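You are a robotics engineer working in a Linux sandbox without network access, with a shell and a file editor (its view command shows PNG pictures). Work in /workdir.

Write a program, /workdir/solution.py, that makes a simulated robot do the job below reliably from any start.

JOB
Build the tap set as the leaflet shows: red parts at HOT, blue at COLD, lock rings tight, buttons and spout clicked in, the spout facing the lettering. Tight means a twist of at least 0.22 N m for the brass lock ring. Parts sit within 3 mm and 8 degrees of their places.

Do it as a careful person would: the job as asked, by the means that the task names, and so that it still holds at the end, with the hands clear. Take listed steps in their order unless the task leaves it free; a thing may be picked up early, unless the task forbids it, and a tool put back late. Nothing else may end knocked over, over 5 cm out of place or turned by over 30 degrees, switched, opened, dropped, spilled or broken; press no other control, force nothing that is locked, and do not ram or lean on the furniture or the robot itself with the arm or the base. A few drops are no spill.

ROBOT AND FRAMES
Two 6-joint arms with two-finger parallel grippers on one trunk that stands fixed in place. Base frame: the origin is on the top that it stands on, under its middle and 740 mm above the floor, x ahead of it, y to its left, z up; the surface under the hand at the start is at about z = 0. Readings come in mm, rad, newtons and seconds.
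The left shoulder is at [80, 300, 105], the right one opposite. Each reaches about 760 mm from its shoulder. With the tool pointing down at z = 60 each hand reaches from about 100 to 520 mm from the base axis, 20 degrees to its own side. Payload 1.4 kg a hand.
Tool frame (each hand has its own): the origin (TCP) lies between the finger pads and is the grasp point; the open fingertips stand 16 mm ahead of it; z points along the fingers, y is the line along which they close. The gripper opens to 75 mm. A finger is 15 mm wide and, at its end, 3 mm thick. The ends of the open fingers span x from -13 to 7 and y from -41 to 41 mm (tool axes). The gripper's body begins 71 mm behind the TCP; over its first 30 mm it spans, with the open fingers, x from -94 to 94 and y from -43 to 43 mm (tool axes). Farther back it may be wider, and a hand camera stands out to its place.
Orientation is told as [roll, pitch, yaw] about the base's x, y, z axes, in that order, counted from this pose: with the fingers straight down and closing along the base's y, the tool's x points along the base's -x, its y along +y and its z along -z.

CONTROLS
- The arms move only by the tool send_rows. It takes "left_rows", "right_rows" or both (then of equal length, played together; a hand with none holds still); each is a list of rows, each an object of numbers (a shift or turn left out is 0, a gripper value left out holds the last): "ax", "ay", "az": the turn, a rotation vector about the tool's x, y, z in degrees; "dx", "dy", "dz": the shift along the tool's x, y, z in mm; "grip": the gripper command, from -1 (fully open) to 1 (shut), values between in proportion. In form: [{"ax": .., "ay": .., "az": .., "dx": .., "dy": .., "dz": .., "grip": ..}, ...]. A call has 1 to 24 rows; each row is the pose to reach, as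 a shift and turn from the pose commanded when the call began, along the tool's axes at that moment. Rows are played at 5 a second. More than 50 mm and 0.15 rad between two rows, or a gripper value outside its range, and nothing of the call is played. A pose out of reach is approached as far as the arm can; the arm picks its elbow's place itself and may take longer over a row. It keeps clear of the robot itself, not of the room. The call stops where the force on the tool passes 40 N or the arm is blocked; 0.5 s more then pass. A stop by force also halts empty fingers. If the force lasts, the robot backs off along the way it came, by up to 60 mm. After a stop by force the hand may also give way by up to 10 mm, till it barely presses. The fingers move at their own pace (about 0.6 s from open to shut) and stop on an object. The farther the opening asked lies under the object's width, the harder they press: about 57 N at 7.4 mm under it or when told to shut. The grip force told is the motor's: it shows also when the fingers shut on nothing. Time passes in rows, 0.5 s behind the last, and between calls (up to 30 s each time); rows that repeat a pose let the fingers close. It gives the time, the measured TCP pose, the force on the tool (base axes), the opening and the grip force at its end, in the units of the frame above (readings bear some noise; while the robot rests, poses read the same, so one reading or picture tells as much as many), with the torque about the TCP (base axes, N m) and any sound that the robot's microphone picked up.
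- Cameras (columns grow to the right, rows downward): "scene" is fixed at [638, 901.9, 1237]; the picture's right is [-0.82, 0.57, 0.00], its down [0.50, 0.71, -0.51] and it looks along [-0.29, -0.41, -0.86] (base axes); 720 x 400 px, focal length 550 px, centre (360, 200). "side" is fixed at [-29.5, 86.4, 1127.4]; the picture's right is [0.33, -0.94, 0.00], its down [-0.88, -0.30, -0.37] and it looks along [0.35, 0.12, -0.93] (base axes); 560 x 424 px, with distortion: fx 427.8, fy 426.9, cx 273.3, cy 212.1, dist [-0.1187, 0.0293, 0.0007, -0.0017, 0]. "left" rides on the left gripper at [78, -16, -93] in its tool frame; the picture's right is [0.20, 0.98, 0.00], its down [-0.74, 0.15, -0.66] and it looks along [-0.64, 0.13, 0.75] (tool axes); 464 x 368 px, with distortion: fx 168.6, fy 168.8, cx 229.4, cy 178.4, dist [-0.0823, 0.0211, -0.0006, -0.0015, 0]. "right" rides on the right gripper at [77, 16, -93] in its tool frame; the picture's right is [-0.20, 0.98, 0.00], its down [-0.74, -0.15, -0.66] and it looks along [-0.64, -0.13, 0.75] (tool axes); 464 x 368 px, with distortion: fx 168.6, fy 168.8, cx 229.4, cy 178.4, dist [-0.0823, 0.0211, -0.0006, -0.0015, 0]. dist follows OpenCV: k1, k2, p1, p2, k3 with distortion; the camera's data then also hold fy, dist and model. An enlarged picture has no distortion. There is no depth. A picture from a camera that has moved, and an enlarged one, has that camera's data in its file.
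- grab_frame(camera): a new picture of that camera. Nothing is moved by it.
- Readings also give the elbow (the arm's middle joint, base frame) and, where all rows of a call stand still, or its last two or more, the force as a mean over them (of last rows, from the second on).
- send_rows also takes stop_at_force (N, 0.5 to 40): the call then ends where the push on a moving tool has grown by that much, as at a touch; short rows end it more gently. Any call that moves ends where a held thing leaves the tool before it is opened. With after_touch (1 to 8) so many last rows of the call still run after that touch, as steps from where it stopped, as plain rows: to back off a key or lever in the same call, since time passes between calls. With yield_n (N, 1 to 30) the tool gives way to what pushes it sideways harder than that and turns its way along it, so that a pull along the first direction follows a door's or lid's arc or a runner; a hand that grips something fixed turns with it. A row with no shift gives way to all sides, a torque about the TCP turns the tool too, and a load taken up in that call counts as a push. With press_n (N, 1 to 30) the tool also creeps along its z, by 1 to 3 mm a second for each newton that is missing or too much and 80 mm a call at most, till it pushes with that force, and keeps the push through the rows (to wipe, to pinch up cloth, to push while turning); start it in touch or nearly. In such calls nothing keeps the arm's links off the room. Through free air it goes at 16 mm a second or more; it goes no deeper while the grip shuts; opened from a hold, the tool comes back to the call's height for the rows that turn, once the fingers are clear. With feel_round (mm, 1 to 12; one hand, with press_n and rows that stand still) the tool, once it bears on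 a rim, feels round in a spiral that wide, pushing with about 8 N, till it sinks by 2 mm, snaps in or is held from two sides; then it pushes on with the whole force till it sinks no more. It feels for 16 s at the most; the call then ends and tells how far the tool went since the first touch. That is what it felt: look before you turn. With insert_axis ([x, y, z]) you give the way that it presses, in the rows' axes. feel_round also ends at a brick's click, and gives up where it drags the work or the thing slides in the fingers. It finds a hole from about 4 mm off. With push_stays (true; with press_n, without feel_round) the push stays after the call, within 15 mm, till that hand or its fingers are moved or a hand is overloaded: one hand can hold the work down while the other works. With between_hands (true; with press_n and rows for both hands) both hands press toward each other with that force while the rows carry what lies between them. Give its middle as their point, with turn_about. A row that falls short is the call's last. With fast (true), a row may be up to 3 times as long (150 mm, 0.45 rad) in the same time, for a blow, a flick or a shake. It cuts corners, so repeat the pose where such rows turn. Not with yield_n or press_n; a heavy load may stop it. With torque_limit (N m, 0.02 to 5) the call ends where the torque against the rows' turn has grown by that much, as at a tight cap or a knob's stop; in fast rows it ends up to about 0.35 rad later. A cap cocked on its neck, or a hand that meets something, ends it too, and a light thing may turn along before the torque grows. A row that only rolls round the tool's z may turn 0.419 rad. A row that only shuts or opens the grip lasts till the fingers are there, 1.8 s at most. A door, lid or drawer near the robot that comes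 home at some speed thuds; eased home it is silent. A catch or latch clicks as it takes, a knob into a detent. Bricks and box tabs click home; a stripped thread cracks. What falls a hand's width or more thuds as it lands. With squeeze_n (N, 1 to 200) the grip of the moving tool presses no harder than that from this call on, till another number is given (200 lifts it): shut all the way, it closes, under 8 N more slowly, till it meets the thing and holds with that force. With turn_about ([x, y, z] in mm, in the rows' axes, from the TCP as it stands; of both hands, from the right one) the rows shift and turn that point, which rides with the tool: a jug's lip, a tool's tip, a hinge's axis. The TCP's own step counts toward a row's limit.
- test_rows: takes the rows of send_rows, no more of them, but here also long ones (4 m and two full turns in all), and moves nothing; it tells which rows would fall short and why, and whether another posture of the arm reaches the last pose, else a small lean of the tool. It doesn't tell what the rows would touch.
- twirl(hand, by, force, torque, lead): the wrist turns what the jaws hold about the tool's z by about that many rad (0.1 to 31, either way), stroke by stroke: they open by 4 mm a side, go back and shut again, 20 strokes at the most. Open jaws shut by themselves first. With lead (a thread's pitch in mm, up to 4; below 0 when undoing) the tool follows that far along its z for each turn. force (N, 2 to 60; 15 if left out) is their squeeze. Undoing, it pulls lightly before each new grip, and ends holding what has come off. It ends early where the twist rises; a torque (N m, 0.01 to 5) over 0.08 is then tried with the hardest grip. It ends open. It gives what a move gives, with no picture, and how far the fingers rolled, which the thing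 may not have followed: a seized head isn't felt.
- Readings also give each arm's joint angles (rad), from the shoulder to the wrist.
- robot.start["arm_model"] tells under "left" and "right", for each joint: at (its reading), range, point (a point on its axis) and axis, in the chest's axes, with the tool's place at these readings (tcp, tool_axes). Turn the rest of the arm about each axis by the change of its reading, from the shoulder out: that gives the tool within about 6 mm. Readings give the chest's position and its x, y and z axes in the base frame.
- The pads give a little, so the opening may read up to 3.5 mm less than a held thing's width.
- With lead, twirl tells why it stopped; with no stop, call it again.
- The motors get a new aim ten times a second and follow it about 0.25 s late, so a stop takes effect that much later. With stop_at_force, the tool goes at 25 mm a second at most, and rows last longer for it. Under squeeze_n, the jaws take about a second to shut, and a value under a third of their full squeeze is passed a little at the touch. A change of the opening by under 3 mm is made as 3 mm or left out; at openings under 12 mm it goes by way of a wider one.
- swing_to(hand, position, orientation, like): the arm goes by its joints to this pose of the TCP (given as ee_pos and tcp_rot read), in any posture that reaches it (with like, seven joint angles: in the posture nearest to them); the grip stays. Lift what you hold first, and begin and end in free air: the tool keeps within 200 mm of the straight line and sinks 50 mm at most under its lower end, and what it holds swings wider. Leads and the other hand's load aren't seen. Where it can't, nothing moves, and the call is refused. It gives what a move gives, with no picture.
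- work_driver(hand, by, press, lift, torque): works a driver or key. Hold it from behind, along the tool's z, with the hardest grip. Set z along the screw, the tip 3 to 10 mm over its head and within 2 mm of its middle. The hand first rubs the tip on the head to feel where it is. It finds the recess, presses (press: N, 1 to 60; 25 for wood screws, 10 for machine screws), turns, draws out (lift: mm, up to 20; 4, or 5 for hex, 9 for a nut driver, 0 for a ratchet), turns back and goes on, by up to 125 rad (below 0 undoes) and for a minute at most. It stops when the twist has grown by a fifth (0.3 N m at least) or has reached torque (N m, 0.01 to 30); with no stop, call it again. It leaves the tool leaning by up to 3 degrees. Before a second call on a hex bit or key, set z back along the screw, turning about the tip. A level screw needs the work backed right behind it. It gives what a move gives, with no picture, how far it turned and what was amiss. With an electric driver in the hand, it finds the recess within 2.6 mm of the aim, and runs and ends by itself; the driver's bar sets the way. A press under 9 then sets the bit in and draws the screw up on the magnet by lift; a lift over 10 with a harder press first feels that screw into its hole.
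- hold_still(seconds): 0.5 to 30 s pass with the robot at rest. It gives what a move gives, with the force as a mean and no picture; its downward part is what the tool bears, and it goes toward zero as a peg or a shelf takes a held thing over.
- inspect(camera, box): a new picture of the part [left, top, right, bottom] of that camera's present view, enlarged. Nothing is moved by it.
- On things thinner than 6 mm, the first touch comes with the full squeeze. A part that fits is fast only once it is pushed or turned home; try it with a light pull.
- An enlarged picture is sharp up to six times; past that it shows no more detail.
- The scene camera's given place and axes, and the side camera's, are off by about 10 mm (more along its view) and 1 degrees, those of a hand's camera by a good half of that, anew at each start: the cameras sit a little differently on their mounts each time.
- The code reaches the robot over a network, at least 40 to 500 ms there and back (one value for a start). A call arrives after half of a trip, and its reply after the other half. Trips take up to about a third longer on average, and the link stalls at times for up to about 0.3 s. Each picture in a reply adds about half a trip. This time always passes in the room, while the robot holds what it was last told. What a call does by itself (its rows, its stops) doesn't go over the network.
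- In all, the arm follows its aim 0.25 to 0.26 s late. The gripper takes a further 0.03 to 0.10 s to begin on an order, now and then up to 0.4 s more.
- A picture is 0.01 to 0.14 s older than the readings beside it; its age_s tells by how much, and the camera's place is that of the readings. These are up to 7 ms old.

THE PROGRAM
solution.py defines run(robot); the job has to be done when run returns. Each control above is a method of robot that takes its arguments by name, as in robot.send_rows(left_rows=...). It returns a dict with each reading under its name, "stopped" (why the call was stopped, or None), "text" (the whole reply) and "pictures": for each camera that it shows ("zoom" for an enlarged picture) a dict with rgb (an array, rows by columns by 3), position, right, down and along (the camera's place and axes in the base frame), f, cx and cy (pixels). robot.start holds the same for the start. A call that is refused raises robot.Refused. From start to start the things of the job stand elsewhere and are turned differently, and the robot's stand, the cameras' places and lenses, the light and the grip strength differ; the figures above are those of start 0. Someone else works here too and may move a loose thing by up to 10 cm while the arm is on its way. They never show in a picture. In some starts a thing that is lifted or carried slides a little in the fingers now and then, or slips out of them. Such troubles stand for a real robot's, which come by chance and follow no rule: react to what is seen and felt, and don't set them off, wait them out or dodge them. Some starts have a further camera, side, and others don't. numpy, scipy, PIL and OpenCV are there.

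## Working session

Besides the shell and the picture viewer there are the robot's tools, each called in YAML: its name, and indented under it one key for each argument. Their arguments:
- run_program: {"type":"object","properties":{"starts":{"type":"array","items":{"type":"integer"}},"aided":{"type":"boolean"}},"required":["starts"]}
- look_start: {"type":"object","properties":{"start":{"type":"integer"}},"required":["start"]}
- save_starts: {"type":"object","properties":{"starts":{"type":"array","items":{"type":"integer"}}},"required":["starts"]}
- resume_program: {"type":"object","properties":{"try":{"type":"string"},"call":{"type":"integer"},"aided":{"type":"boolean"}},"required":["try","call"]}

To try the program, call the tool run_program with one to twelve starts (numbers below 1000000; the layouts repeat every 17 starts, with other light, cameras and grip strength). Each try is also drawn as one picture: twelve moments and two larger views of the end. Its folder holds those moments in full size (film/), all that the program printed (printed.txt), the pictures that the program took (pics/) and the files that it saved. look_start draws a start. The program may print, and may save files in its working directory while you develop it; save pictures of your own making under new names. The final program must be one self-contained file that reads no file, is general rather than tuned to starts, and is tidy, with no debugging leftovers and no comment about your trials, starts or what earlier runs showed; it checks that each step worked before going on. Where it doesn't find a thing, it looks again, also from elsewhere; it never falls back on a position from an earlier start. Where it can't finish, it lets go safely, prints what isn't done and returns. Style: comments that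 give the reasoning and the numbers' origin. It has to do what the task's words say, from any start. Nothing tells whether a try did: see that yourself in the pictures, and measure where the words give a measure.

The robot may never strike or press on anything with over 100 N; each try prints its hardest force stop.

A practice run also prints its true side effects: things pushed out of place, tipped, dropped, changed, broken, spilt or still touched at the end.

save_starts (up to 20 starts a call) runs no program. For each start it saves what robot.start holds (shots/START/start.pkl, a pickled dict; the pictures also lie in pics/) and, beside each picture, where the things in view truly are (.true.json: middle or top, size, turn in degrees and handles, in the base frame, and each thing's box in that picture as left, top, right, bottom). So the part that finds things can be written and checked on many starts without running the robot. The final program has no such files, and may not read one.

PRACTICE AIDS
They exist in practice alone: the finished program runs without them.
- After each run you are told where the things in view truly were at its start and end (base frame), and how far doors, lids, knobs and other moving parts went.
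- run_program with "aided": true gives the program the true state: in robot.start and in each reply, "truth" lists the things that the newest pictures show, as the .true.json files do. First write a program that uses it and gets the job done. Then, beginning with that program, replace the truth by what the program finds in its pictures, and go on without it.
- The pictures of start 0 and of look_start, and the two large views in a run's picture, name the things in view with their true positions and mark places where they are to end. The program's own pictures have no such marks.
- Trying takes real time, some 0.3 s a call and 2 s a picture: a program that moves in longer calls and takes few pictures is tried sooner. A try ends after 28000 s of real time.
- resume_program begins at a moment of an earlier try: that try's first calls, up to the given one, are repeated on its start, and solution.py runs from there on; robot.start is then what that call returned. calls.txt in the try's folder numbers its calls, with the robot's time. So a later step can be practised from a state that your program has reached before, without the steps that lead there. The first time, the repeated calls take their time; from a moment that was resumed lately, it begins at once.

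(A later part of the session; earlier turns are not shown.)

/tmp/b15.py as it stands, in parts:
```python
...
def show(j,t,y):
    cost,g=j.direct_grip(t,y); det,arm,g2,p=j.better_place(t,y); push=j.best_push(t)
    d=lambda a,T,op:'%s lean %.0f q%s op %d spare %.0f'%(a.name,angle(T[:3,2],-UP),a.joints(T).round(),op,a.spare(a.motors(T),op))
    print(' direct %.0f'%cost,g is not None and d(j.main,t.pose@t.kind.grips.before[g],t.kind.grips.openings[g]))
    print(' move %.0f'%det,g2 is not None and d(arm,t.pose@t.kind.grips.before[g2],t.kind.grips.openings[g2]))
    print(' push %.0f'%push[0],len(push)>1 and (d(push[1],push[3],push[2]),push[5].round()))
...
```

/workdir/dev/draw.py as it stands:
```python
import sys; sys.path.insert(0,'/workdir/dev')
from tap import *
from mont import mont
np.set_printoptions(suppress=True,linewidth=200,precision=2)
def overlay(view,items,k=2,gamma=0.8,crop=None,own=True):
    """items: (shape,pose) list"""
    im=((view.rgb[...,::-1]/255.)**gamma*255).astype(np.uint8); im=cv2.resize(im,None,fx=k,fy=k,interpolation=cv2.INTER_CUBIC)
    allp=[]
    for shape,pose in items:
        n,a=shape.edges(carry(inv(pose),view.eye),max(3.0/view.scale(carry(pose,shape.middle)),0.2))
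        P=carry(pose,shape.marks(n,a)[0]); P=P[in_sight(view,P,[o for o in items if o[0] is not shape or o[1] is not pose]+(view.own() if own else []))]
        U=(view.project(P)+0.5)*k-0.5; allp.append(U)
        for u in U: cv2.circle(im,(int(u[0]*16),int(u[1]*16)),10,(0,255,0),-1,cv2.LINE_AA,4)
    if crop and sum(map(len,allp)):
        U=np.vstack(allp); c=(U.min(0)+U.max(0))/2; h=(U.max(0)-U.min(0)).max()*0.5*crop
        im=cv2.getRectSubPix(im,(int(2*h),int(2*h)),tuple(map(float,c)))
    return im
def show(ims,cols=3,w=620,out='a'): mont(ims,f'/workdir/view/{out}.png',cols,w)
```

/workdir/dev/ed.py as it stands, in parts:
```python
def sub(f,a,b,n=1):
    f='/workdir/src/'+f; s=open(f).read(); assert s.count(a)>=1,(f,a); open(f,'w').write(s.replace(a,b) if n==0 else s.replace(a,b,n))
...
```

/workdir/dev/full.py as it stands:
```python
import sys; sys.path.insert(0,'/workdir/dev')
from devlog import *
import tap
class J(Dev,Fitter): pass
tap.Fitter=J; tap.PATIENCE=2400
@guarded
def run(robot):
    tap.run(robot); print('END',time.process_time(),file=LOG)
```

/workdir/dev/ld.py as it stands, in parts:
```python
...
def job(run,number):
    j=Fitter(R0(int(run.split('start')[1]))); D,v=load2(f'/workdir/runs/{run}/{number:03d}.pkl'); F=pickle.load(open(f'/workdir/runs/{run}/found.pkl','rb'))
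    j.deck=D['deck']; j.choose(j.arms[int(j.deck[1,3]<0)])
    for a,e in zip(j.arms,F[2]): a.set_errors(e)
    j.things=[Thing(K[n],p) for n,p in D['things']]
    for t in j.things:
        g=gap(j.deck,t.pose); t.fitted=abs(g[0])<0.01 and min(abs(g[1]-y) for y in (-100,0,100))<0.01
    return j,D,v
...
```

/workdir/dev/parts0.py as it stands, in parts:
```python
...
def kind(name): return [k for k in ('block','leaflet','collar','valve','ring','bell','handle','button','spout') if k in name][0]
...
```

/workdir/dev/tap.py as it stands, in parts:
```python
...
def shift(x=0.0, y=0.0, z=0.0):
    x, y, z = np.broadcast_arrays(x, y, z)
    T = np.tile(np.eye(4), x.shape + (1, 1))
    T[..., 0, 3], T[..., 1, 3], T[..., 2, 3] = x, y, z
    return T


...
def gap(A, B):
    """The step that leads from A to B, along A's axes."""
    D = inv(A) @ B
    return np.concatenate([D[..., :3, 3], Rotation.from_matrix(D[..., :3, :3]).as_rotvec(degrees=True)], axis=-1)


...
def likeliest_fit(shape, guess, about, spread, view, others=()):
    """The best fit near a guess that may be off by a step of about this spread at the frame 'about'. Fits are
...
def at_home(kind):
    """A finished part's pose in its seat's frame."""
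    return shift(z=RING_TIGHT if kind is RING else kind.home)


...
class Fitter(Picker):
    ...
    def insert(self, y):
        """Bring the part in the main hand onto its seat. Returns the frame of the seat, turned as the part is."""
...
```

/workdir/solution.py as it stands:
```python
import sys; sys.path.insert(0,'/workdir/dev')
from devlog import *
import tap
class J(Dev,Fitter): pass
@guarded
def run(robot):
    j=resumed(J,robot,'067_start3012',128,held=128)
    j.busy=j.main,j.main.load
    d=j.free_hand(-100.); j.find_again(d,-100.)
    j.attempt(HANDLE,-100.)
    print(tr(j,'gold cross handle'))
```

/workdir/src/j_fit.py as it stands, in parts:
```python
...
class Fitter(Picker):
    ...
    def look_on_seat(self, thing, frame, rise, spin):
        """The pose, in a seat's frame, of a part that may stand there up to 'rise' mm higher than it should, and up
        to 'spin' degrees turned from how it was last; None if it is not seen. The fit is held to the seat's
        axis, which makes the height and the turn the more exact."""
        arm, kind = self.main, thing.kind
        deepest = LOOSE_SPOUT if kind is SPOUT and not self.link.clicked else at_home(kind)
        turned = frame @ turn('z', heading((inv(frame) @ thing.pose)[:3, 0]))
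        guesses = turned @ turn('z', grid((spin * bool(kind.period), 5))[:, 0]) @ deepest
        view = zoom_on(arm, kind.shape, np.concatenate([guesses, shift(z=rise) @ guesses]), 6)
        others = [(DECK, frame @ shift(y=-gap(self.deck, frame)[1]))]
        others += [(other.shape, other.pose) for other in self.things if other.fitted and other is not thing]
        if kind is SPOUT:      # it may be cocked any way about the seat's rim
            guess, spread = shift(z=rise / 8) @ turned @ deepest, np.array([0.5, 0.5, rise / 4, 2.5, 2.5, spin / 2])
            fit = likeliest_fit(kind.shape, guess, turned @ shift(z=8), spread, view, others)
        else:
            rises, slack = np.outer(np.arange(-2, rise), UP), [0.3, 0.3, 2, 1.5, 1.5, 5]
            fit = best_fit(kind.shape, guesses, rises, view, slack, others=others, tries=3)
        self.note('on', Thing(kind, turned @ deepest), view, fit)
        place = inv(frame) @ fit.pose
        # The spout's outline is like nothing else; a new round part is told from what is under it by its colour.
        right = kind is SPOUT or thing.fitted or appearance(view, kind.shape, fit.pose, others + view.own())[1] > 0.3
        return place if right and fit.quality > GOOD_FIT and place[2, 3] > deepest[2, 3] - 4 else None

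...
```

View /workdir/view/a.png

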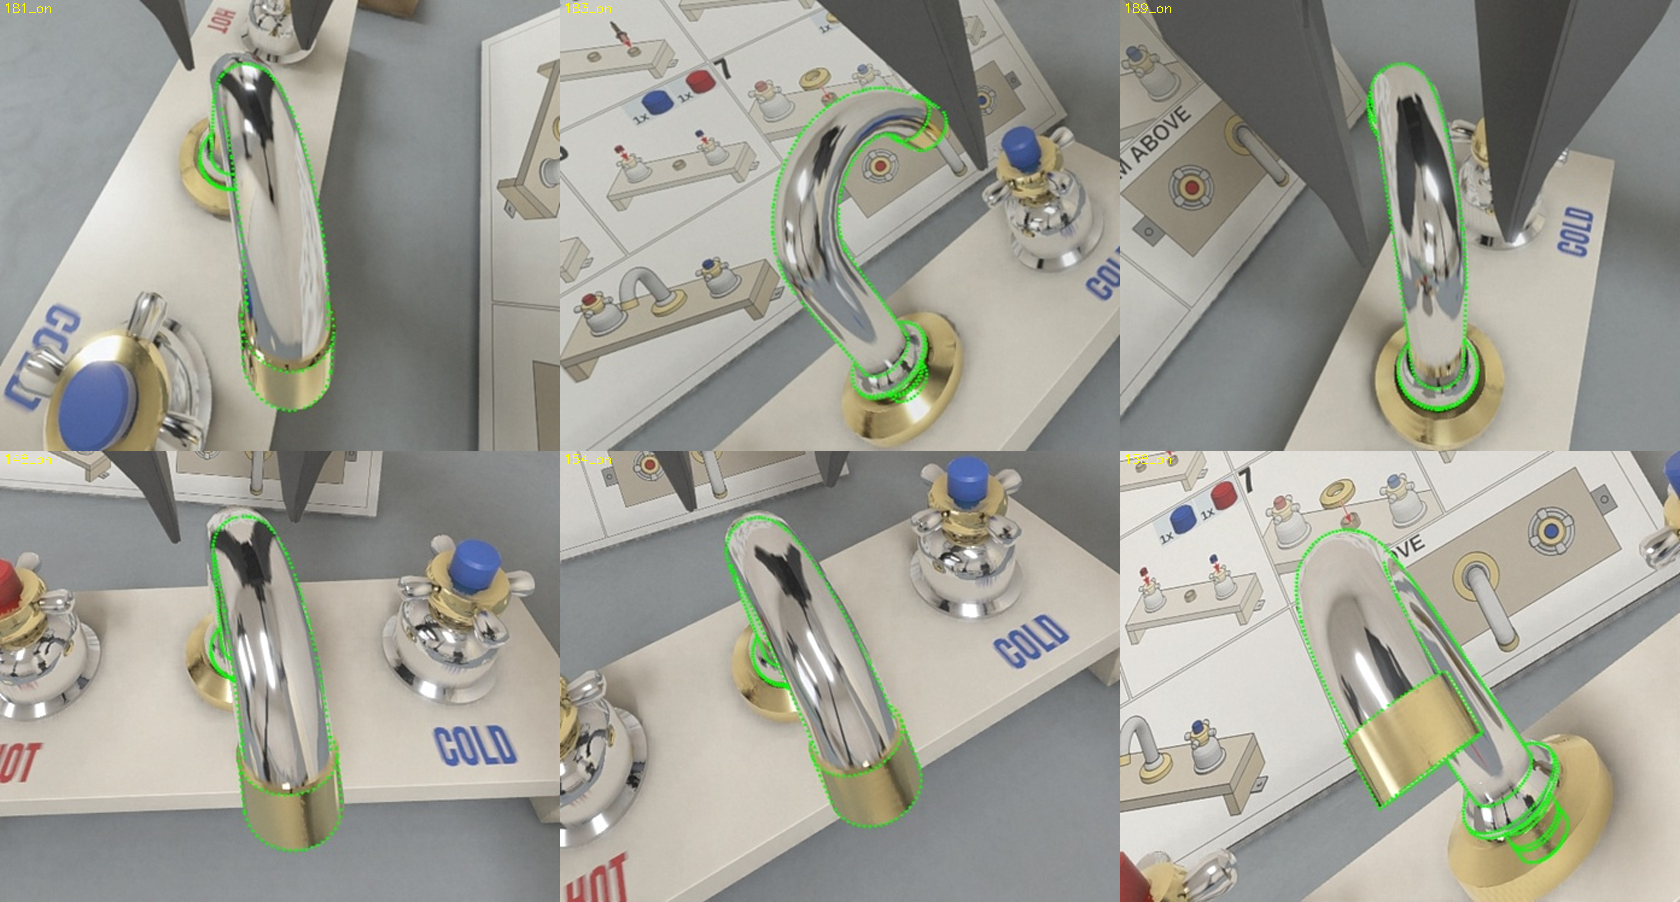

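```bash
cd /workdir; cat > /tmp/s1.py <<'E'
import sys,re; sys.path.insert(0,'/workdir/dev')
from ld import *
cases=[('062_start2089',219),('062_start2106',174),('066_start3001',148),('066_start3001',152),('066_start3001',154),('066_start3002',181),('066_start3002',185),('066_start3006',179),('066_start3011',342),('052_start79',138),('053_start60',225),('054_start57',151),('054_start61',154),('054_start64',165)]
ims=[]
for run,n in cases:
    j,D,v=job(run,n); g=D['guess']
    loose=abs(g[2,2])<0.9995; deepest=LOOSE_SPOUT if loose else at_home(SPOUT)
    turned=g@inv(deepest)
    others=[o for o in D['standing'] if o[0] is not SPOUT.shape]
    fit=likeliest_fit(SPOUT.shape,g,turned@shift(z=8),np.array([0.5,0.5,0.1,2.5,2.5,10 if loose else 4]),v,others)
    print(run,n,loose,'%.2f'%D['q'],gap(g,D['pose']),'->','%.2f'%fit.quality,gap(g,fit.pose))
    if len(ims)<9 and n in(148,181,138,225,151,174): ims.append(overlay(v,[(SPOUT.shape,fit.pose)],k=1)[::-1,::-1].copy())
show(ims,3,560)
E
python3 /tmp/s1.py
```

```text
062_start2089 219 False 0.63 [ 0.76  0.27 -3.32  0.57  0.09  0.09] -> 0.70 [ 2.16 -1.24  0.09 -0.19 -1.   -0.18]
062_start2106 174 False 0.57 [-0.54 -0.04 -3.9  -0.56  1.39 -0.62] -> 0.56 [ 2.34  1.12 -0.08  0.43 -0.63 -0.6 ]
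066_start3001 148 True 0.58 [-0.05 -1.81 -4.48  0.45  0.39 -1.73] -> 0.60 [ 0.9   0.41  0.31 -0.07 -0.42  0.51]
066_start3001 152 True 0.60 [-0.26 -0.99 -3.4   0.57  0.27 -1.79] -> 0.58 [ 0.93  0.36  0.24 -0.19 -0.72  0.06]
066_start3001 154 True 0.58 [ 1.37 -0.51 -3.14 -0.71 -0.63 -0.61] -> 0.57 [ 2.67 -3.17  0.04 -1.19 -1.66 -2.11]
066_start3002 181 True 0.62 [ 0.42  0.92 -7.23  2.73 -1.05 -1.72] -> 0.64 [ 2.15  0.15 -0.06  0.87 -1.75 -0.37]
066_start3002 185 True 0.62 [ 0.41  0.47 -7.04  2.66 -0.82 -1.93] -> 0.65 [ 2.06  0.1   0.12  0.87 -1.57 -0.39]
066_start3006 179 False 0.61 [-0.21  1.48 -2.57  0.66  1.15  1.49] -> 0.67 [-0.66  1.3  -0.07  0.69  0.24  1.06]
066_start3011 342 False 0.65 [-1.14 -0.12 -2.91 -0.98  1.32  0.49] -> 0.69 [ 0.89  0.59 -0.12 -0.26 -0.12  0.09]
052_start79 138 True 0.53 [-0.25  3.77 -6.56  2.04  0.58  0.58] -> 0.57 [ 1.46 -2.93  0.36 -1.38 -0.77 -0.65]
053_start60 225 True 0.60 [-0.62 -3.96 -4.17  0.46  0.42 -3.6 ] -> 0.57 [ 2.23 -3.36  0.14 -0.1  -1.29 -2.52]
054_start57 151 False 0.62 [-1.82  0.12 -6.29 -0.31  2.12 -0.24] -> 0.64 [ 2.52  4.2   0.15  1.46 -0.87  0.63]
054_start61 154 True 0.59 [ 0.61 -0.44 -3.78  1.19 -0.68 -0.34] -> 0.63 [ 1.58  1.13  0.02  0.71 -1.32  1.28]
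054_start64 165 False 0.67 [-0.68  0.25 -3.78 -0.07  1.37 -0.43] -> 0.66 [ 1.57  0.05 -0.18  0.06 -0.4  -0.78]
```

View /workdir/view/a.png

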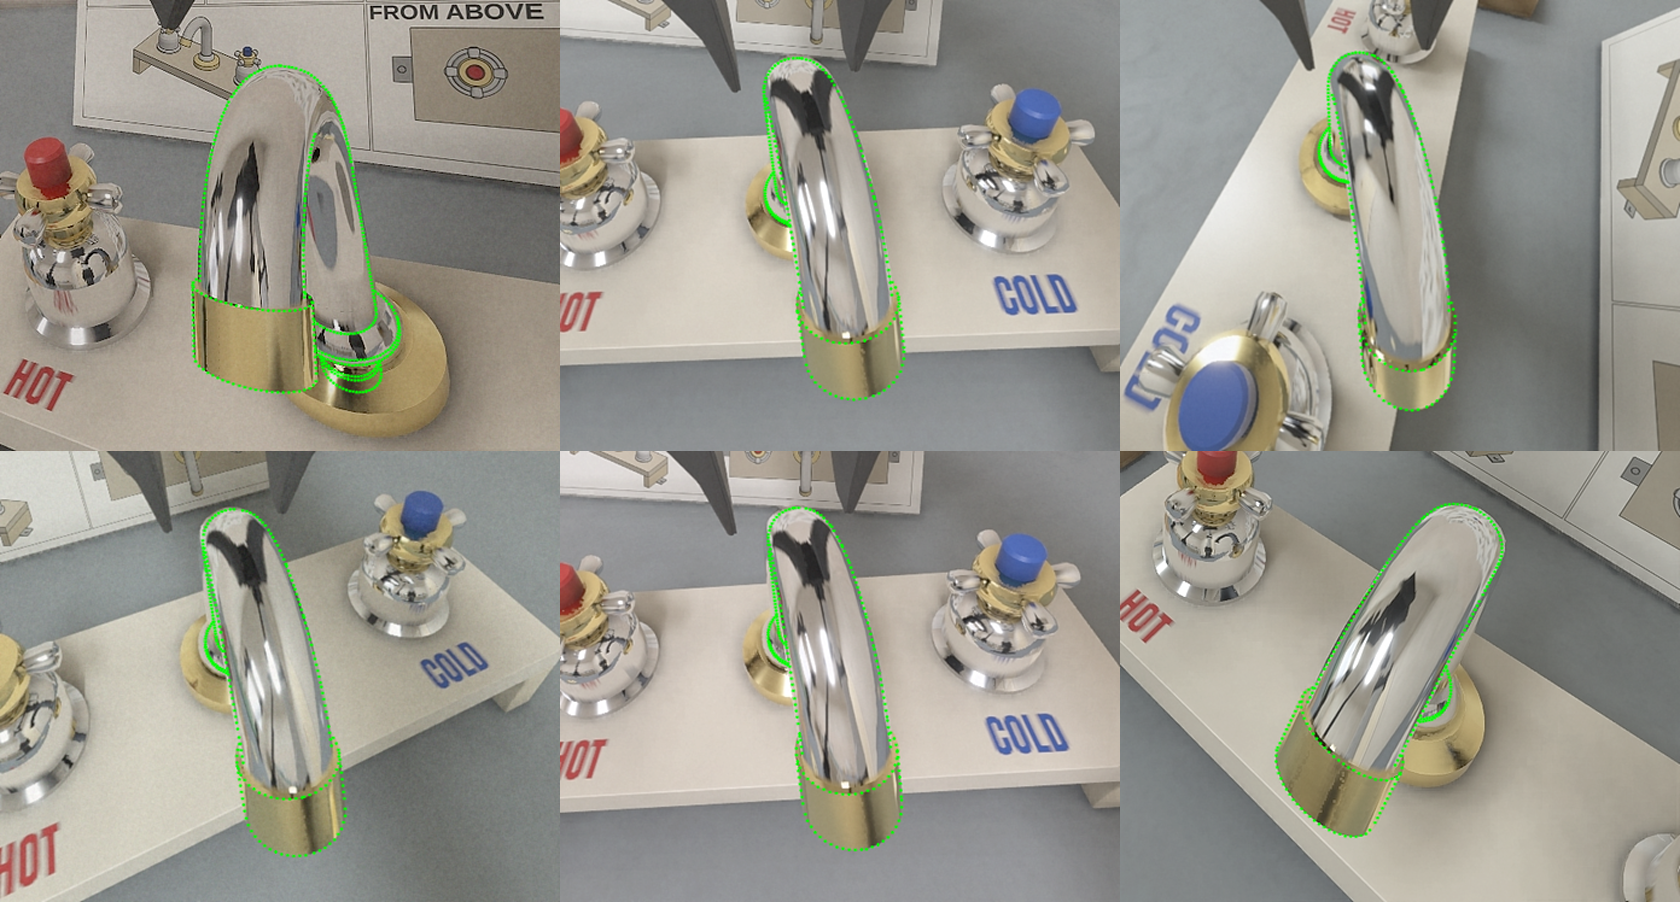

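```bash
cd /workdir; cat > /tmp/e2.py <<'E'
import sys; sys.path.insert(0,'/workdir/dev')
from ed import *
sub('j_fit.py',"""            guess, spread = shift(z=rise / 8) @ turned @ deepest, np.array([0.5, 0.5, rise / 4, 2.5, 2.5, spin / 2])
            fit = likeliest_fit(kind.shape, guess, turned @ shift(z=8), spread, view, others)
""","""            # A fit that is lower than a loose spout can stand has taken a dark reflection for the faint top of its
            # arch, and is made again at a fixed height.
            for play in rise / 4, 0.1:
                guess, spread = shift(z=play / 2) @ turned @ deepest, np.array([0.5, 0.5, play, 2.5, 2.5, spin / 2])
                fit = likeliest_fit(kind.shape, guess, turned @ shift(z=8), spread, view, others)
                if self.link.clicked or gap(turned @ deepest, fit.pose)[2] > -2:
                    break
""")
E
python3 /tmp/e2.py; python3 dev/build.py; cp dev/full.py solution.py; cat dev/lg.sh; cat dev/final.py; cat dev/header.txt
```

```text
#!/bin/bash
# lg.sh run [starts]: short account of each try
r=$1; shift
for d in $(ls -d /workdir/runs/${r}_start* | sort -t t -k3 -n); do s=${d##*start}; [ -n "$1" ] && [[ ! " $* " =~ " $s " ]] && continue
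echo "== $s L$((s%17))"; grep -E "TROUBLE|NO LOOK|>> |Error|TURNED|MOVED (valve block|tap set)" $d/log.txt | grep -v -E "torque grew|'heard': 'snap'" | cut -c1-${W:-150} | head -${N:-14}; done
import glob,re,ast,sys
src='\n\n'.join(open(f).read() for f in sorted(glob.glob('/workdir/src/*.py')))
lines=[l for l in src.split('\n') if not re.match(r'\s*self\.(log|note)\(',l)]
s='\n'.join(lines)
s=s.replace("    def note(self, *values): pass\n\n    def log(self, *values): pass\n\n\n","\n")
s=s.replace("        except Trouble as trouble:\n            return False","        except Trouble:\n            return False")
s=open('/workdir/dev/header.txt').read()+s
s=re.sub(r'\n{4,}','\n\n\n',s)
ast.parse(s)
assert 'self.log' not in s and 'self.note' not in s
open('/workdir/solution.py','w').write(s.rstrip('\n')+'\n')
print(len(s.split('\n')),'lines; longest',max(map(len,s.split('\n'))))
"""Builds the tap set: valves, lock rings, bell covers, handles, buttons, collar and spout, in the leaflet's order.

The arms are soft and their readings are some millimetres and degrees off, so all fine moves are aimed by the
hands' cameras. Each thing has a model whose edges are fitted to enlarged pictures; the models' sizes were
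measured in such pictures. The program
  1. calibrates each camera on its own fingertips, and both arms on the deck,
  2. reads the HOT side from the lettering and searches the table for the parts,
  3. takes each part, measures how it sits in the fingers, lowers it onto its seat, screws or presses it home,
     and checks its place with the hand open.
The arm nearer to the deck fits all parts. The other one passes it those that lie too far away.
After a mishap the hand is emptied, the part is looked for anew and the step is tried again.

Lengths are in mm, angles in degrees, forces in N and torques in N m.
"""
```

run_program:
  starts: [3014,3015,3016,3017,3018,3019,3020,3021,3022]
  aided: true

```text
start 3014: the program ran to its end; ended at 1112 s after 766 calls; force stops 0; side effects: none; picture: runs/070_start3014/film.png
truly, at the start (base frame, mm): red valve middle [218.0, -254.0, 38.0], turned 57.0 degrees; silver bell cover middle [461.0, -582.0, 19.0], turned -175.0 degrees; gold cross handle middle [427.0, -686.0, 11.0], turned 18.0 degrees; blue valve middle [272.0, -299.0, 38.0], turned 105.0 degrees; silver bell cover middle [295.0, -681.0, 19.0], turned 1.0 degrees; gold cross handle middle [119.0, -426.0, 11.0], turned 139.0 degrees; gold spout collar middle [491.0, 47.0, 7.0], turned 152.0 degrees; brass lock ring middle [121.0, 89.0, 8.0], turned 89.0 degrees; red button middle [209.0, -193.0, 6.0], turned -142.0 degrees; brass lock ring middle [292.0, 103.0, 8.0], turned -18.0 degrees; blue button middle [266.0, -226.0, 6.0], turned -48.0 degrees; silver spout middle [361.0, -78.0, 72.0], turned -10.0 degrees; tap set leaflet middle [609.0, -268.0, 133.0], turned -69.0 degrees; valve block middle [304.0, -27.0, 13.0], turned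 -100.0 degrees
truly, at the end (base frame, mm): red valve middle [339.0, -200.0, 86.0], turned 0.0 degrees; silver bell cover middle [339.0, -200.0, 75.0], turned -130.0 degrees; gold cross handle middle [339.0, -401.0, 105.0], turned 90.0 degrees; blue valve middle [339.0, -400.0, 86.0], turned 90.0 degrees; silver bell cover middle [339.0, -401.0, 75.0], turned 40.0 degrees; gold cross handle middle [339.0, -200.0, 105.0], turned 90.0 degrees; gold spout collar middle [339.0, -301.0, 63.0], turned 133.0 degrees; brass lock ring middle [339.0, -400.0, 69.0], turned 63.0 degrees; red button middle [339.0, -200.0, 122.0], turned -57.0 degrees; brass lock ring middle [339.0, -200.0, 69.0], turned 23.0 degrees; blue button middle [339.0, -400.0, 122.0], turned -57.0 degrees; silver spout middle [302.0, -300.0, 116.0], turned -90.0 degrees; valve block middle [303.0, -27.0, 13.0], turned -100.0 degrees
lock ring: the lock ring is not where it was
The tap set is built.

start 3015: the program ran to its end; ended at 1265 s after 819 calls; force stops 0; side effects: none; picture: runs/070_start3015/film.png
truly, at the start (base frame, mm): red valve middle [109.0, -68.0, 38.0], turned -40.0 degrees; silver bell cover middle [412.0, -630.0, 19.0], turned 42.0 degrees; gold cross handle middle [342.0, -512.0, 11.0], turned -37.0 degrees; blue valve middle [178.0, -29.0, 38.0], turned 107.0 degrees; silver bell cover middle [490.0, -541.0, 19.0], turned 80.0 degrees; gold cross handle middle [128.0, -589.0, 11.0], turned -85.0 degrees; gold spout collar middle [507.0, 77.0, 7.0], turned -29.0 degrees; brass lock ring middle [157.0, 136.0, 8.0], turned -8.0 degrees; red button middle [206.0, -140.0, 6.0], turned 107.0 degrees; brass lock ring middle [263.0, 219.0, 8.0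], turned -64.0 degrees; blue button middle [214.0, -263.0, 6.0], turned -107.0 degrees; silver spout middle [422.0, 5.0, 14.0], turned -15.0 degrees; tap set leaflet middle [637.0, -239.0, 133.0], turned -100.0 degrees; valve block middle [344.0, 55.0, 13.0], turned -90.0 degrees
truly, at the end (base frame, mm): red valve middle [339.0, -100.0, 86.0], turned -90.0 degrees; silver bell cover middle [338.0, -300.0, 75.0], turned 84.0 degrees; gold cross handle middle [339.0, -100.0, 105.0], turned 0.0 degrees; blue valve middle [339.0, -300.0, 86.0], turned 0.0 degrees; silver bell cover middle [339.0, -100.0, 75.0], turned 150.0 degrees; gold cross handle middle [339.0, -300.0, 105.0], turned 0.0 degrees; gold spout collar middle [340.0, -200.0, 63.0], turned -177.0 degrees; brass lock ring middle [339.0, -100.0, 69.0], turned 125.0 degrees; red button middle [339.0, -100.0, 122.0], turned 105.0 degrees; brass lock ring middle [339.0, -300.0, 69.0], turned 140.0 degrees; blue button middle [339.0, -300.0, 122.0], turned 179.0 degrees; silver spout middle [302.0, -201.0, 116.0], turned -89.0 degrees; valve block middle [344.0, 55.0, 13.0], turned -90.0 degrees
The tap set is built.

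start 3016: the program ran to its end; ended at 1679 s after 1024 calls; force stops 0; side effects: none; picture: runs/070_start3016/film.png
truly, at the start (base frame, mm): red valve middle [66.0, 52.0, 38.0], turned -21.0 degrees; silver bell cover middle [126.0, -414.0, 19.0], turned 122.0 degrees; gold cross handle middle [334.0, -548.0, 11.0], turned 21.0 degrees; blue valve middle [406.0, -97.0, 38.0], turned -8.0 degrees; silver bell cover middle [307.0, -425.0, 19.0], turned 89.0 degrees; gold cross handle middle [173.0, -558.0, 11.0], turned -122.0 degrees; gold spout collar middle [458.0, 190.0, 7.0], turned -56.0 degrees; brass lock ring middle [136.0, 197.0, 8.0], turned 158.0 degrees; red button middle [234.0, -130.0, 6.0], turned 33.0 degrees; brass lock ring middle [264.0, 146.0, 8.0], turned 131.0 degrees; blue button middle [172.0, -178.0, 6.0], turned 95.0 degrees; silver spout middle [435.0, 53.0, 31.0], turned 35.0 degrees; tap set leaflet middle [578.0, -172.0, 133.0], turned -88.0 degrees; valve block middle [344.0, 55.0, 13.0], turned -91.0 degrees
truly, at the end (base frame, mm): red valve middle [339.0, -100.0, 86.0], turned 0.0 degrees; silver bell cover middle [339.0, -300.0, 75.0], turned 40.0 degrees; gold cross handle middle [339.0, -100.0, 105.0], turned 90.0 degrees; blue valve middle [339.0, -300.0, 86.0], turned 0.0 degrees; silver bell cover middle [339.0, -100.0, 75.0], turned 161.0 degrees; gold cross handle middle [338.0, -300.0, 105.0], turned -90.0 degrees; gold spout collar middle [340.0, -200.0, 63.0], turned -173.0 degrees; brass lock ring middle [339.0, -300.0, 69.0], turned -12.0 degrees; red button middle [339.0, -100.0, 122.0], turned -169.0 degrees; brass lock ring middle [339.0, -100.0, 69.0], turned 68.0 degrees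; blue button middle [339.0, -300.0, 122.0], turned 83.0 degrees; silver spout middle [302.0, -201.0, 116.0], turned -88.0 degrees; valve block middle [343.0, 55.0, 13.0], turned -91.0 degrees
spout: the spout does not sit at its place
The tap set is built.

start 3017: the program ran to its end; ended at 1481 s after 873 calls; force stops 0; side effects: none; picture: runs/070_start3017/film.png
truly, at the start (base frame, mm): red valve middle [480.0, 92.0, 38.0], turned 8.0 degrees; silver bell cover middle [220.0, -351.0, 19.0], turned 75.0 degrees; gold cross handle middle [225.0, -554.0, 11.0], turned 165.0 degrees; blue valve middle [425.0, -91.0, 38.0], turned 101.0 degrees; silver bell cover middle [440.0, -278.0, 19.0], turned -43.0 degrees; gold cross handle middle [405.0, -434.0, 11.0], turned -162.0 degrees; gold spout collar middle [225.0, 198.0, 7.0], turned 60.0 degrees; brass lock ring middle [380.0, 267.0, 8.0], turned -126.0 degrees; red button middle [145.0, -141.0, 6.0], turned 15.0 degrees; brass lock ring middle [477.0, 243.0, 8.0], turned -65.0 degrees; silver spout middle [602.0, 89.0, 14.0], turned -125.0 degrees; tap set leaflet middle [630.0, -243.0, 133.0], turned -101.0 degrees; valve block middle [344.0, 55.0, 13.0], turned -90.0 degrees
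truly, at the end (base frame, mm): red valve middle [339.0, -101.0, 86.0], turned -90.0 degrees; silver bell cover middle [339.0, -300.0, 75.0], turned -27.0 degrees; gold cross handle middle [339.0, -300.0, 105.0], turned -180.0 degrees; blue valve middle [339.0, -300.0, 86.0], turned 90.0 degrees; silver bell cover middle [339.0, -100.0, 75.0], turned -54.0 degrees; gold cross handle middle [339.0, -101.0, 105.0], turned -91.0 degrees; gold spout collar middle [339.0, -200.0, 63.0], turned -56.0 degrees; brass lock ring middle [339.0, -100.0, 69.0], turned 147.0 degrees; red button middle [339.0, -101.0, 122.0], turned 2.0 degrees; brass lock ring middle [339.0, -300.0, 69.0], turned 109.0 degrees; blue button middle [339.0, -300.0, 122.0], turned -148.0 degrees; silver spout middle [302.0, -200.0, 116.0], turned -91.0 degrees; valve block middle [344.0, 55.0, 13.0], turned -90.0 degrees
bell cover: the bell cover is not where it was
cross handle: the right arm stopped: stopped in row 6 (right hand): the held thing left the tool; the commanded pose is now the measured one
The tap set is built.

start 3018: the program ran to its end; ended at 1180 s after 757 calls; force stops 0; side effects: none; picture: runs/070_start3018/film.png
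truly, at the start (base frame, mm): red valve middle [261.0, -187.0, 38.0], turned 1.0 degrees; silver bell cover middle [449.0, -361.0, 19.0], turned -124.0 degrees; blue valve middle [102.0, -189.0, 38.0], turned 64.0 degrees; silver bell cover middle [257.0, -371.0, 19.0], turned 154.0 degrees; gold cross handle middle [315.0, -525.0, 11.0], turned -31.0 degrees; gold spout collar middle [155.0, 18.0, 7.0], turned 132.0 degrees; brass lock ring middle [168.0, 145.0, 8.0], turned 111.0 degrees; red button middle [174.0, -146.0, 6.0], turned -51.0 degrees; brass lock ring middle [356.0, 196.0, 8.0], turned 148.0 degrees; blue button middle [176.0, -287.0, 6.0], turned 173.0 degrees; silver spout middle [403.0, -6.0, 72.0], turned 2.0 degrees; tap set leaflet middle [639.0, -134.0, 133.0], turned -101.0 degrees; valve block middle [337.0, 31.0, 13.0], turned -88.0 degrees
truly, at the end (base frame, mm): red valve middle [339.0, -100.0, 86.0], turned 0.0 degrees; silver bell cover middle [338.0, -300.0, 75.0], turned -48.0 degrees; gold cross handle middle [339.0, -100.0, 105.0], turned -180.0 degrees; blue valve middle [339.0, -300.0, 86.0], turned 180.0 degrees; silver bell cover middle [339.0, -101.0, 75.0], turned 154.0 degrees; gold cross handle middle [339.0, -300.0, 105.0], turned -90.0 degrees; gold spout collar middle [340.0, -199.0, 63.0], turned 85.0 degrees; brass lock ring middle [339.0, -300.0, 69.0], turned 110.0 degrees; red button middle [339.0, -100.0, 122.0], turned -57.0 degrees; brass lock ring middle [339.0, -100.0, 69.0], turned 118.0 degrees; blue button middle [339.0, -300.0, 122.0], turned -45.0 degrees; silver spout middle [302.0, -199.0, 116.0], turned -92.0 degrees; valve block middle [336.0, 31.0, 13.0], turned -89.0 degrees
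The tap set is built.

start 3019: the program ran to its end; ended at 1689 s after 927 calls; force stops 0; side effects: none; picture: runs/070_start3019/film.png
truly, at the start (base frame, mm): red valve middle [317.0, 261.0, 38.0], turned 4.0 degrees; silver bell cover middle [178.0, -365.0, 19.0], turned 45.0 degrees; gold cross handle middle [402.0, -511.0, 11.0], turned -131.0 degrees; blue valve middle [402.0, -146.0, 38.0], turned 103.0 degrees; silver bell cover middle [165.0, -270.0, 19.0], turned 19.0 degrees; gold cross handle middle [349.0, -640.0, 11.0], turned 152.0 degrees; gold spout collar middle [156.0, 111.0, 7.0], turned -90.0 degrees; brass lock ring middle [443.0, 171.0, 8.0], turned -127.0 degrees; red button middle [243.0, -139.0, 6.0], turned -135.0 degrees; brass lock ring middle [420.0, 251.0, 8.0], turned 79.0 degrees; silver spout middle [390.0, 81.0, 28.0], turned -127.0 degrees; tap set leaflet middle [585.0, -215.0, 133.0], turned -95.0 degrees; valve block middle [345.0, 50.0, 13.0], turned -90.0 degrees
truly, at the end (base frame, mm): red valve middle [339.0, -100.0, 86.0], turned -90.0 degrees; silver bell cover middle [339.0, -300.0, 75.0], turned 27.0 degrees; gold cross handle middle [339.0, -100.0, 105.0], turned 0.0 degrees; blue valve middle [339.0, -300.0, 86.0], turned 90.0 degrees; silver bell cover middle [339.0, -100.0, 75.0], turned 180.0 degrees; gold cross handle middle [339.0, -300.0, 105.0], turned -89.0 degrees; gold spout collar middle [340.0, -200.0, 63.0], turned -89.0 degrees; brass lock ring middle [339.0, -100.0, 69.0], turned -154.0 degrees; red button middle [339.0, -100.0, 122.0], turned -144.0 degrees; brass lock ring middle [339.0, -300.0, 69.0], turned -108.0 degrees; blue button middle [339.0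, -300.0, 122.0], turned 53.0 degrees; silver spout middle [302.0, -199.0, 116.0], turned -91.0 degrees; valve block middle [345.0, 50.0, 13.0], turned -90.0 degrees
The tap set is built.

start 3020: the program ran to its end; ended at 1534 s after 796 calls; force stops 0; side effects: none; picture: runs/070_start3020/film.png
truly, at the start (base frame, mm): red valve middle [133.0, -234.0, 38.0], turned -38.0 degrees; silver bell cover middle [183.0, -586.0, 19.0], turned -167.0 degrees; gold cross handle middle [502.0, -705.0, 11.0], turned 87.0 degrees; blue valve middle [191.0, -16.0, 38.0], turned -179.0 degrees; silver bell cover middle [522.0, -559.0, 19.0], turned 139.0 degrees; gold cross handle middle [135.0, -414.0, 11.0], turned 25.0 degrees; gold spout collar middle [205.0, 70.0, 7.0], turned -13.0 degrees; brass lock ring middle [111.0, 47.0, 8.0], turned 85.0 degrees; red button middle [175.0, -174.0, 6.0], turned 10.0 degrees; brass lock ring middle [356.0, 40.0, 8.0], turned 118.0 degrees; blue button middle [268.0, -322.0, 6.0], turned -102.0 degrees; silver spout middle [441.0, -70.0, 27.0], turned 10.0 degrees; tap set leaflet middle [623.0, -239.0, 133.0], turned -90.0 degrees; valve block middle [356.0, -66.0, 13.0], turned -95.0 degrees
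truly, at the end (base frame, mm): red valve middle [339.0, -200.0, 86.0], turned 180.0 degrees; silver bell cover middle [339.0, -400.0, 75.0], turned -123.0 degrees; gold cross handle middle [339.0, -401.0, 105.0], turned 89.0 degrees; blue valve middle [339.0, -400.0, 86.0], turned 90.0 degrees; silver bell cover middle [339.0, -200.0, 75.0], turned 175.0 degrees; gold cross handle middle [339.0, -200.0, 105.0], turned 90.0 degrees; gold spout collar middle [339.0, -300.0, 63.0], turned -79.0 degrees; brass lock ring middle [339.0, -400.0, 69.0], turned -27.0 degrees; red button middle [339.0, -200.0, 122.0], turned 7.0 degrees; brass lock ring middle [339.0, -200.0, 69.0], turned 0.0 degrees; blue button middle [339.0, -400.0, 122.0], turned 155.0 degrees; silver spout middle [302.0, -300.0, 116.0], turned -90.0 degrees
cross handle: the cross handle is not where it was
The tap set is built.

start 3021: the program ran to its end; ended at 1445 s after 830 calls; force stops 0; side effects: none; picture: runs/070_start3021/film.png
truly, at the start (base frame, mm): red valve middle [312.0, 143.0, 38.0], turned -12.0 degrees; silver bell cover middle [295.0, -435.0, 19.0], turned -76.0 degrees; gold cross handle middle [411.0, -645.0, 11.0], turned 105.0 degrees; blue valve middle [184.0, -67.0, 38.0], turned 91.0 degrees; silver bell cover middle [450.0, -219.0, 19.0], turned -100.0 degrees; gold cross handle middle [315.0, -560.0, 11.0], turned 59.0 degrees; gold spout collar middle [163.0, 66.0, 7.0], turned -89.0 degrees; brass lock ring middle [180.0, 238.0, 8.0], turned 177.0 degrees; red button middle [185.0, -18.0, 6.0], turned 175.0 degrees; brass lock ring middle [413.0, 236.0, 8.0], turned -59.0 degrees; blue button middle [235.0, -171.0, 6.0], turned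 -6.0 degrees; silver spout middle [454.0, 78.0, 14.0], turned 164.0 degrees; tap set leaflet middle [631.0, -249.0, 133.0], turned -81.0 degrees; valve block middle [342.0, 69.0, 13.0], turned -92.0 degrees
truly, at the end (base frame, mm): red valve middle [339.0, -100.0, 86.0], turned -91.0 degrees; silver bell cover middle [339.0, -300.0, 75.0], turned -104.0 degrees; gold cross handle middle [339.0, -300.0, 105.0], turned -180.0 degrees; blue valve middle [339.0, -301.0, 86.0], turned -1.0 degrees; silver bell cover middle [338.0, -101.0, 75.0], turned -77.0 degrees; gold cross handle middle [339.0, -100.0, 105.0], turned 90.0 degrees; gold spout collar middle [340.0, -201.0, 63.0], turned -149.0 degrees; brass lock ring middle [339.0, -300.0, 69.0], turned 114.0 degrees; red button middle [339.0, -100.0, 122.0], turned 146.0 degrees; brass lock ring middle [339.0, -100.0, 69.0], turned -51.0 degrees; blue button middle [339.0, -301.0, 122.0], turned -96.0 degrees; silver spout middle [302.0, -199.0, 116.0], turned -91.0 degrees; valve block middle [342.0, 69.0, 13.0], turned -92.0 degrees
The tap set is built.

start 3022: the program ran to its end; ended at 1489 s after 861 calls; force stops 0; side effects: none; picture: runs/070_start3022/film.png
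truly, at the start (base frame, mm): red valve middle [252.0, -196.0, 38.0], turned -142.0 degrees; silver bell cover middle [429.0, -255.0, 19.0], turned -170.0 degrees; gold cross handle middle [243.0, -426.0, 11.0], turned -42.0 degrees; blue valve middle [378.0, 250.0, 38.0], turned -126.0 degrees; silver bell cover middle [421.0, -375.0, 19.0], turned 64.0 degrees; gold cross handle middle [349.0, -466.0, 11.0], turned 0.0 degrees; gold spout collar middle [495.0, 198.0, 7.0], turned -22.0 degrees; brass lock ring middle [128.0, 216.0, 8.0], turned 3.0 degrees; brass lock ring middle [316.0, 182.0, 8.0], turned 125.0 degrees; blue button middle [175.0, -232.0, 6.0], turned 136.0 degrees; silver spout middle [473.0, 93.0, 14.0], turned 95.0 degrees; tap set leaflet middle [624.0, -237.0, 133.0], turned -83.0 degrees; valve block middle [343.0, 61.0, 13.0], turned -89.0 degrees
truly, at the end (base frame, mm): red valve middle [339.0, -100.0, 86.0], turned -179.0 degrees; silver bell cover middle [339.0, -101.0, 75.0], turned -122.0 degrees; gold cross handle middle [339.0, -101.0, 105.0], turned 0.0 degrees; blue valve middle [339.0, -301.0, 86.0], turned 180.0 degrees; silver bell cover middle [339.0, -301.0, 75.0], turned 42.0 degrees; gold cross handle middle [339.0, -300.0, 105.0], turned 0.0 degrees; gold spout collar middle [339.0, -200.0, 63.0], turned 133.0 degrees; brass lock ring middle [339.0, -300.0, 69.0], turned 121.0 degrees; red button middle [339.0, -100.0, 122.0], turned 46.0 degrees; brass lock ring middle [339.0, -100.0, 69.0], turned 59.0 degrees; blue button middle [339.0, -301.0, 122.0], turned -171.0 degrees; silver spout middle [302.0, -200.0, 116.0], turned -90.0 degrees; valve block middle [343.0, 61.0, 13.0], turned -89.0 degrees
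The tap set is built.
```

```bash
cd /workdir; head -c 300 solution.py; bash dev/lg.sh 070; awk '/STEP spout/{f=1} f' runs/070_start3016/log.txt | grep -v " try \| seed " | cut -c1-170 | tail -40; for d in runs/070*; do grep MEM $d/log.txt | tail -1 | cut -c1-40; done
```

```text
import sys; sys.path.insert(0,'/workdir/dev')
from devlog import *
import tap
class J(Dev,Fitter): pass
tap.Fitter=J; tap.PATIENCE=2400
@guarded
def run(robot):
    tap.run(robot); print('END',time.process_time(),file=LOG)
== 3014 L5
 490 TROUBLE the lock ring is not where it was
== 3015 L6
== 3016 L7
1644 TROUBLE the spout does not sit at its place
== 3017 L8
 936 TROUBLE the bell cover is not where it was
1076 >> send_rows {'stopped': 'stopped in row 6 (right hand): the held thing left the tool; the commanded pose is now the measured one'}
1077 TROUBLE the right arm stopped: stopped in row 6 (right hand): the held thing left the tool; the commanded pose is now the measured one
== 3018 L9
== 3019 L10
== 3020 L11
1017 TROUBLE the cross handle is not where it was
1266 >> send_rows {'right hand out of reach, approached as far as the arm can': "row 17 (row 17: the arm would meet the robot's body; short by 2.0 mm 
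== 3021 L12
== 3022 L13
1555 spare 95.84
1561 #229 seat seat 0.58 [ 0.6  -1.24 -0.12  0.02  0.21  0.39]
1561 #230 on spout 0.50 [-1.05  1.15  0.33  1.23  0.59  0.26]
1575 in [-0.75 -0.51 -0.45  0.18 -0.23 -0.05]
1577 MOVED silver spout [ 359. -164.  115.] -> [ 361. -166.  115.] yaw 151.0 149.0 tilt 4 since 1575
1577 turn spout -119.64 -119.77 -47.85 [-1.05  1.15  0.33  1.21  0.59 -0.01] [ -5.84  -1.39 106.67]
1584 MOVED silver spout [ 316. -170.  117.] -> [ 313. -168.  115.] yaw -139.0 -140.0 tilt 4 since 1582
1586 grip right spout [ 310.98 -168.92  112.6 ] lean 11.10 opening 37
1588 spare 169.29
1596 #231 seat seat 0.56 [-1.36  1.61  0.81 -0.02 -0.2   0.2 ]
1596 #232 on spout 0.65 [ 2.2   0.14  1.19 -0.99 -0.32 -2.77]
1607 in [-0.49  1.11 -0.78 -0.24 -0.13  0.05]
1609 turn spout -46.97 -49.93 0.00 [ 2.19  0.27  1.19 -0.8  -0.34 -0.  ] [-0.39  0.   77.97]
1619 press 8 [-1.  -1.2  6. ] [ 1.16 -0.72 -7.3  -0.21 -0.1  -0.04]
1620 press 13 [ 0.   0.2 13.7] [ 1.16 -0.83 -7.7  -0.21 -0.1   0.13]
1622 >> send_rows {'heard': 'snap'}
1622 press 18 [ 0.2 -1.  17.2] [ 0.85 -2.35 -9.19 -0.44  0.02  0.05]
1631 #233 seat seat 0.67 [-0.64  0.42  2.09 -0.    0.09 -0.  ]
1631 #234 on spout 0.56 [ 2.86  0.33 -2.56  0.49 -0.35  0.91]
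1631 confirm [ 2.86  0.34 -2.56  0.49 -0.34  1.23]
1636 #235 seat seat 0.63 [-0.71 -0.33  1.28 -0.1   0.12 -0.08]
1636 #236 on spout 0.58 [ 3.93  0.69 -1.53 -0.16 -0.64  0.62]
1636 confirm [ 3.91  0.78 -1.53 -0.16 -0.64  1.92]
1644 #237 seat seat 0.61 [ 0.79  0.5   1.79  0.09  0.12 -0.  ]
1644 #238 on spout 0.59 [ 1.62 -2.2  -1.35 -0.47 -0.08 -1.04]
1644 confirm [ 1.7  -2.15 -1.35 -0.47 -0.08  0.89]
1644 TROUBLE the spout does not sit at its place
1655 #239 seat seat 0.64 [ 0.53 -0.66  0.65  0.07  0.12 -0.09]
1655 #240 on spout 0.56 [ 1.65  0.88 -0.58  0.49 -0.36  0.49]
1655 STEP spout 0.00
1661 #241 seat seat 0.71 [ 0.03 -0.87  0.52  0.01  0.05 -0.23]
1661 #242 on spout 0.61 [-0.5   0.23  0.17 -0.05  0.36  0.16]
1661 confirm [-0.51  0.22  0.17 -0.05  0.36  1.86]
1667 #243 seat seat 0.56 [0.72 0.65 0.4  0.11 0.23 0.12]
1667 #244 on cross handle 0.59 [-0.05  1.05  1.39 -1.77 -0.06  0.03]
1667 askew -0.09
1673 #245 seat seat 0.56 [-0.68 -0.12  0.38 -0.05 -0.03 -0.02]
1673 #246 on cross handle 0.49 [ 0.03  0.62  0.53 -1.43  0.79 -0.85]
1673 askew -0.84
END 175.691574782
 957 MEM 435 now 349 ['insert', 'reach',
 973 MEM 410 now 329 ['insert', 'reach',
1289 MEM 419 now 339 ['insert', 'reach',
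1206 MEM 410 now 331 ['insert', 'reach',
1020 MEM 393 now 330 ['insert', 'reach',
1471 MEM 426 now 347 ['insert', 'reach',
1335 MEM 461 now 366 ['attempt', 'fit', 
1178 MEM 430 now 350 ['insert', 'reach',
1147 MEM 425 now 370 ['insert', 'reach',
```

run_program:
  starts: [3024]
  aided: true

```text
start 3024: the program ran to its end; ended at 1571 s after 866 calls; force stops 0; side effects: none; picture: runs/071_start3024/film.png
truly, at the start (base frame, mm): red valve middle [218.0, 205.0, 38.0], turned 20.0 degrees; silver bell cover middle [217.0, -433.0, 19.0], turned 169.0 degrees; gold cross handle middle [87.0, -626.0, 11.0], turned -61.0 degrees; blue valve middle [9.0, -122.0, 38.0], turned 21.0 degrees; silver bell cover middle [244.0, -559.0, 19.0], turned 166.0 degrees; gold cross handle middle [322.0, -260.0, 11.0], turned -133.0 degrees; gold spout collar middle [378.0, 91.0, 7.0], turned 115.0 degrees; brass lock ring middle [-19.0, 207.0, 8.0], turned 46.0 degrees; red button middle [122.0, -127.0, 6.0], turned 16.0 degrees; brass lock ring middle [162.0, 180.0, 8.0], turned 62.0 degrees; blue button middle [159.0, -238.0, 6.0], turned 140.0 degrees; silver spout middle [262.0, -9.0, 72.0], turned -2.0 degrees; tap set leaflet middle [517.0, -198.0, 133.0], turned -95.0 degrees; valve block middle [199.0, 33.0, 13.0], turned -92.0 degrees
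truly, at the end (base frame, mm): red valve middle [239.0, -101.0, 86.0], turned 0.0 degrees; silver bell cover middle [239.0, -101.0, 75.0], turned -109.0 degrees; gold cross handle middle [239.0, -301.0, 105.0], turned 0.0 degrees; blue valve middle [239.0, -301.0, 86.0], turned 0.0 degrees; silver bell cover middle [239.0, -300.0, 75.0], turned -138.0 degrees; gold cross handle middle [239.0, -100.0, 105.0], turned -180.0 degrees; gold spout collar middle [240.0, -200.0, 63.0], turned -153.0 degrees; brass lock ring middle [239.0, -300.0, 69.0], turned 117.0 degrees; red button middle [239.0, -101.0, 122.0], turned -18.0 degrees; brass lock ring middle [239.0, -100.0, 69.0], turned -3.0 degrees; blue button middle [239.0, -301.0, 122.0], turned 147.0 degrees; silver spout middle [202.0, -200.0, 116.0], turned -90.0 degrees; valve block middle [199.0, 33.0, 13.0], turned -92.0 degrees
The tap set is built.
```

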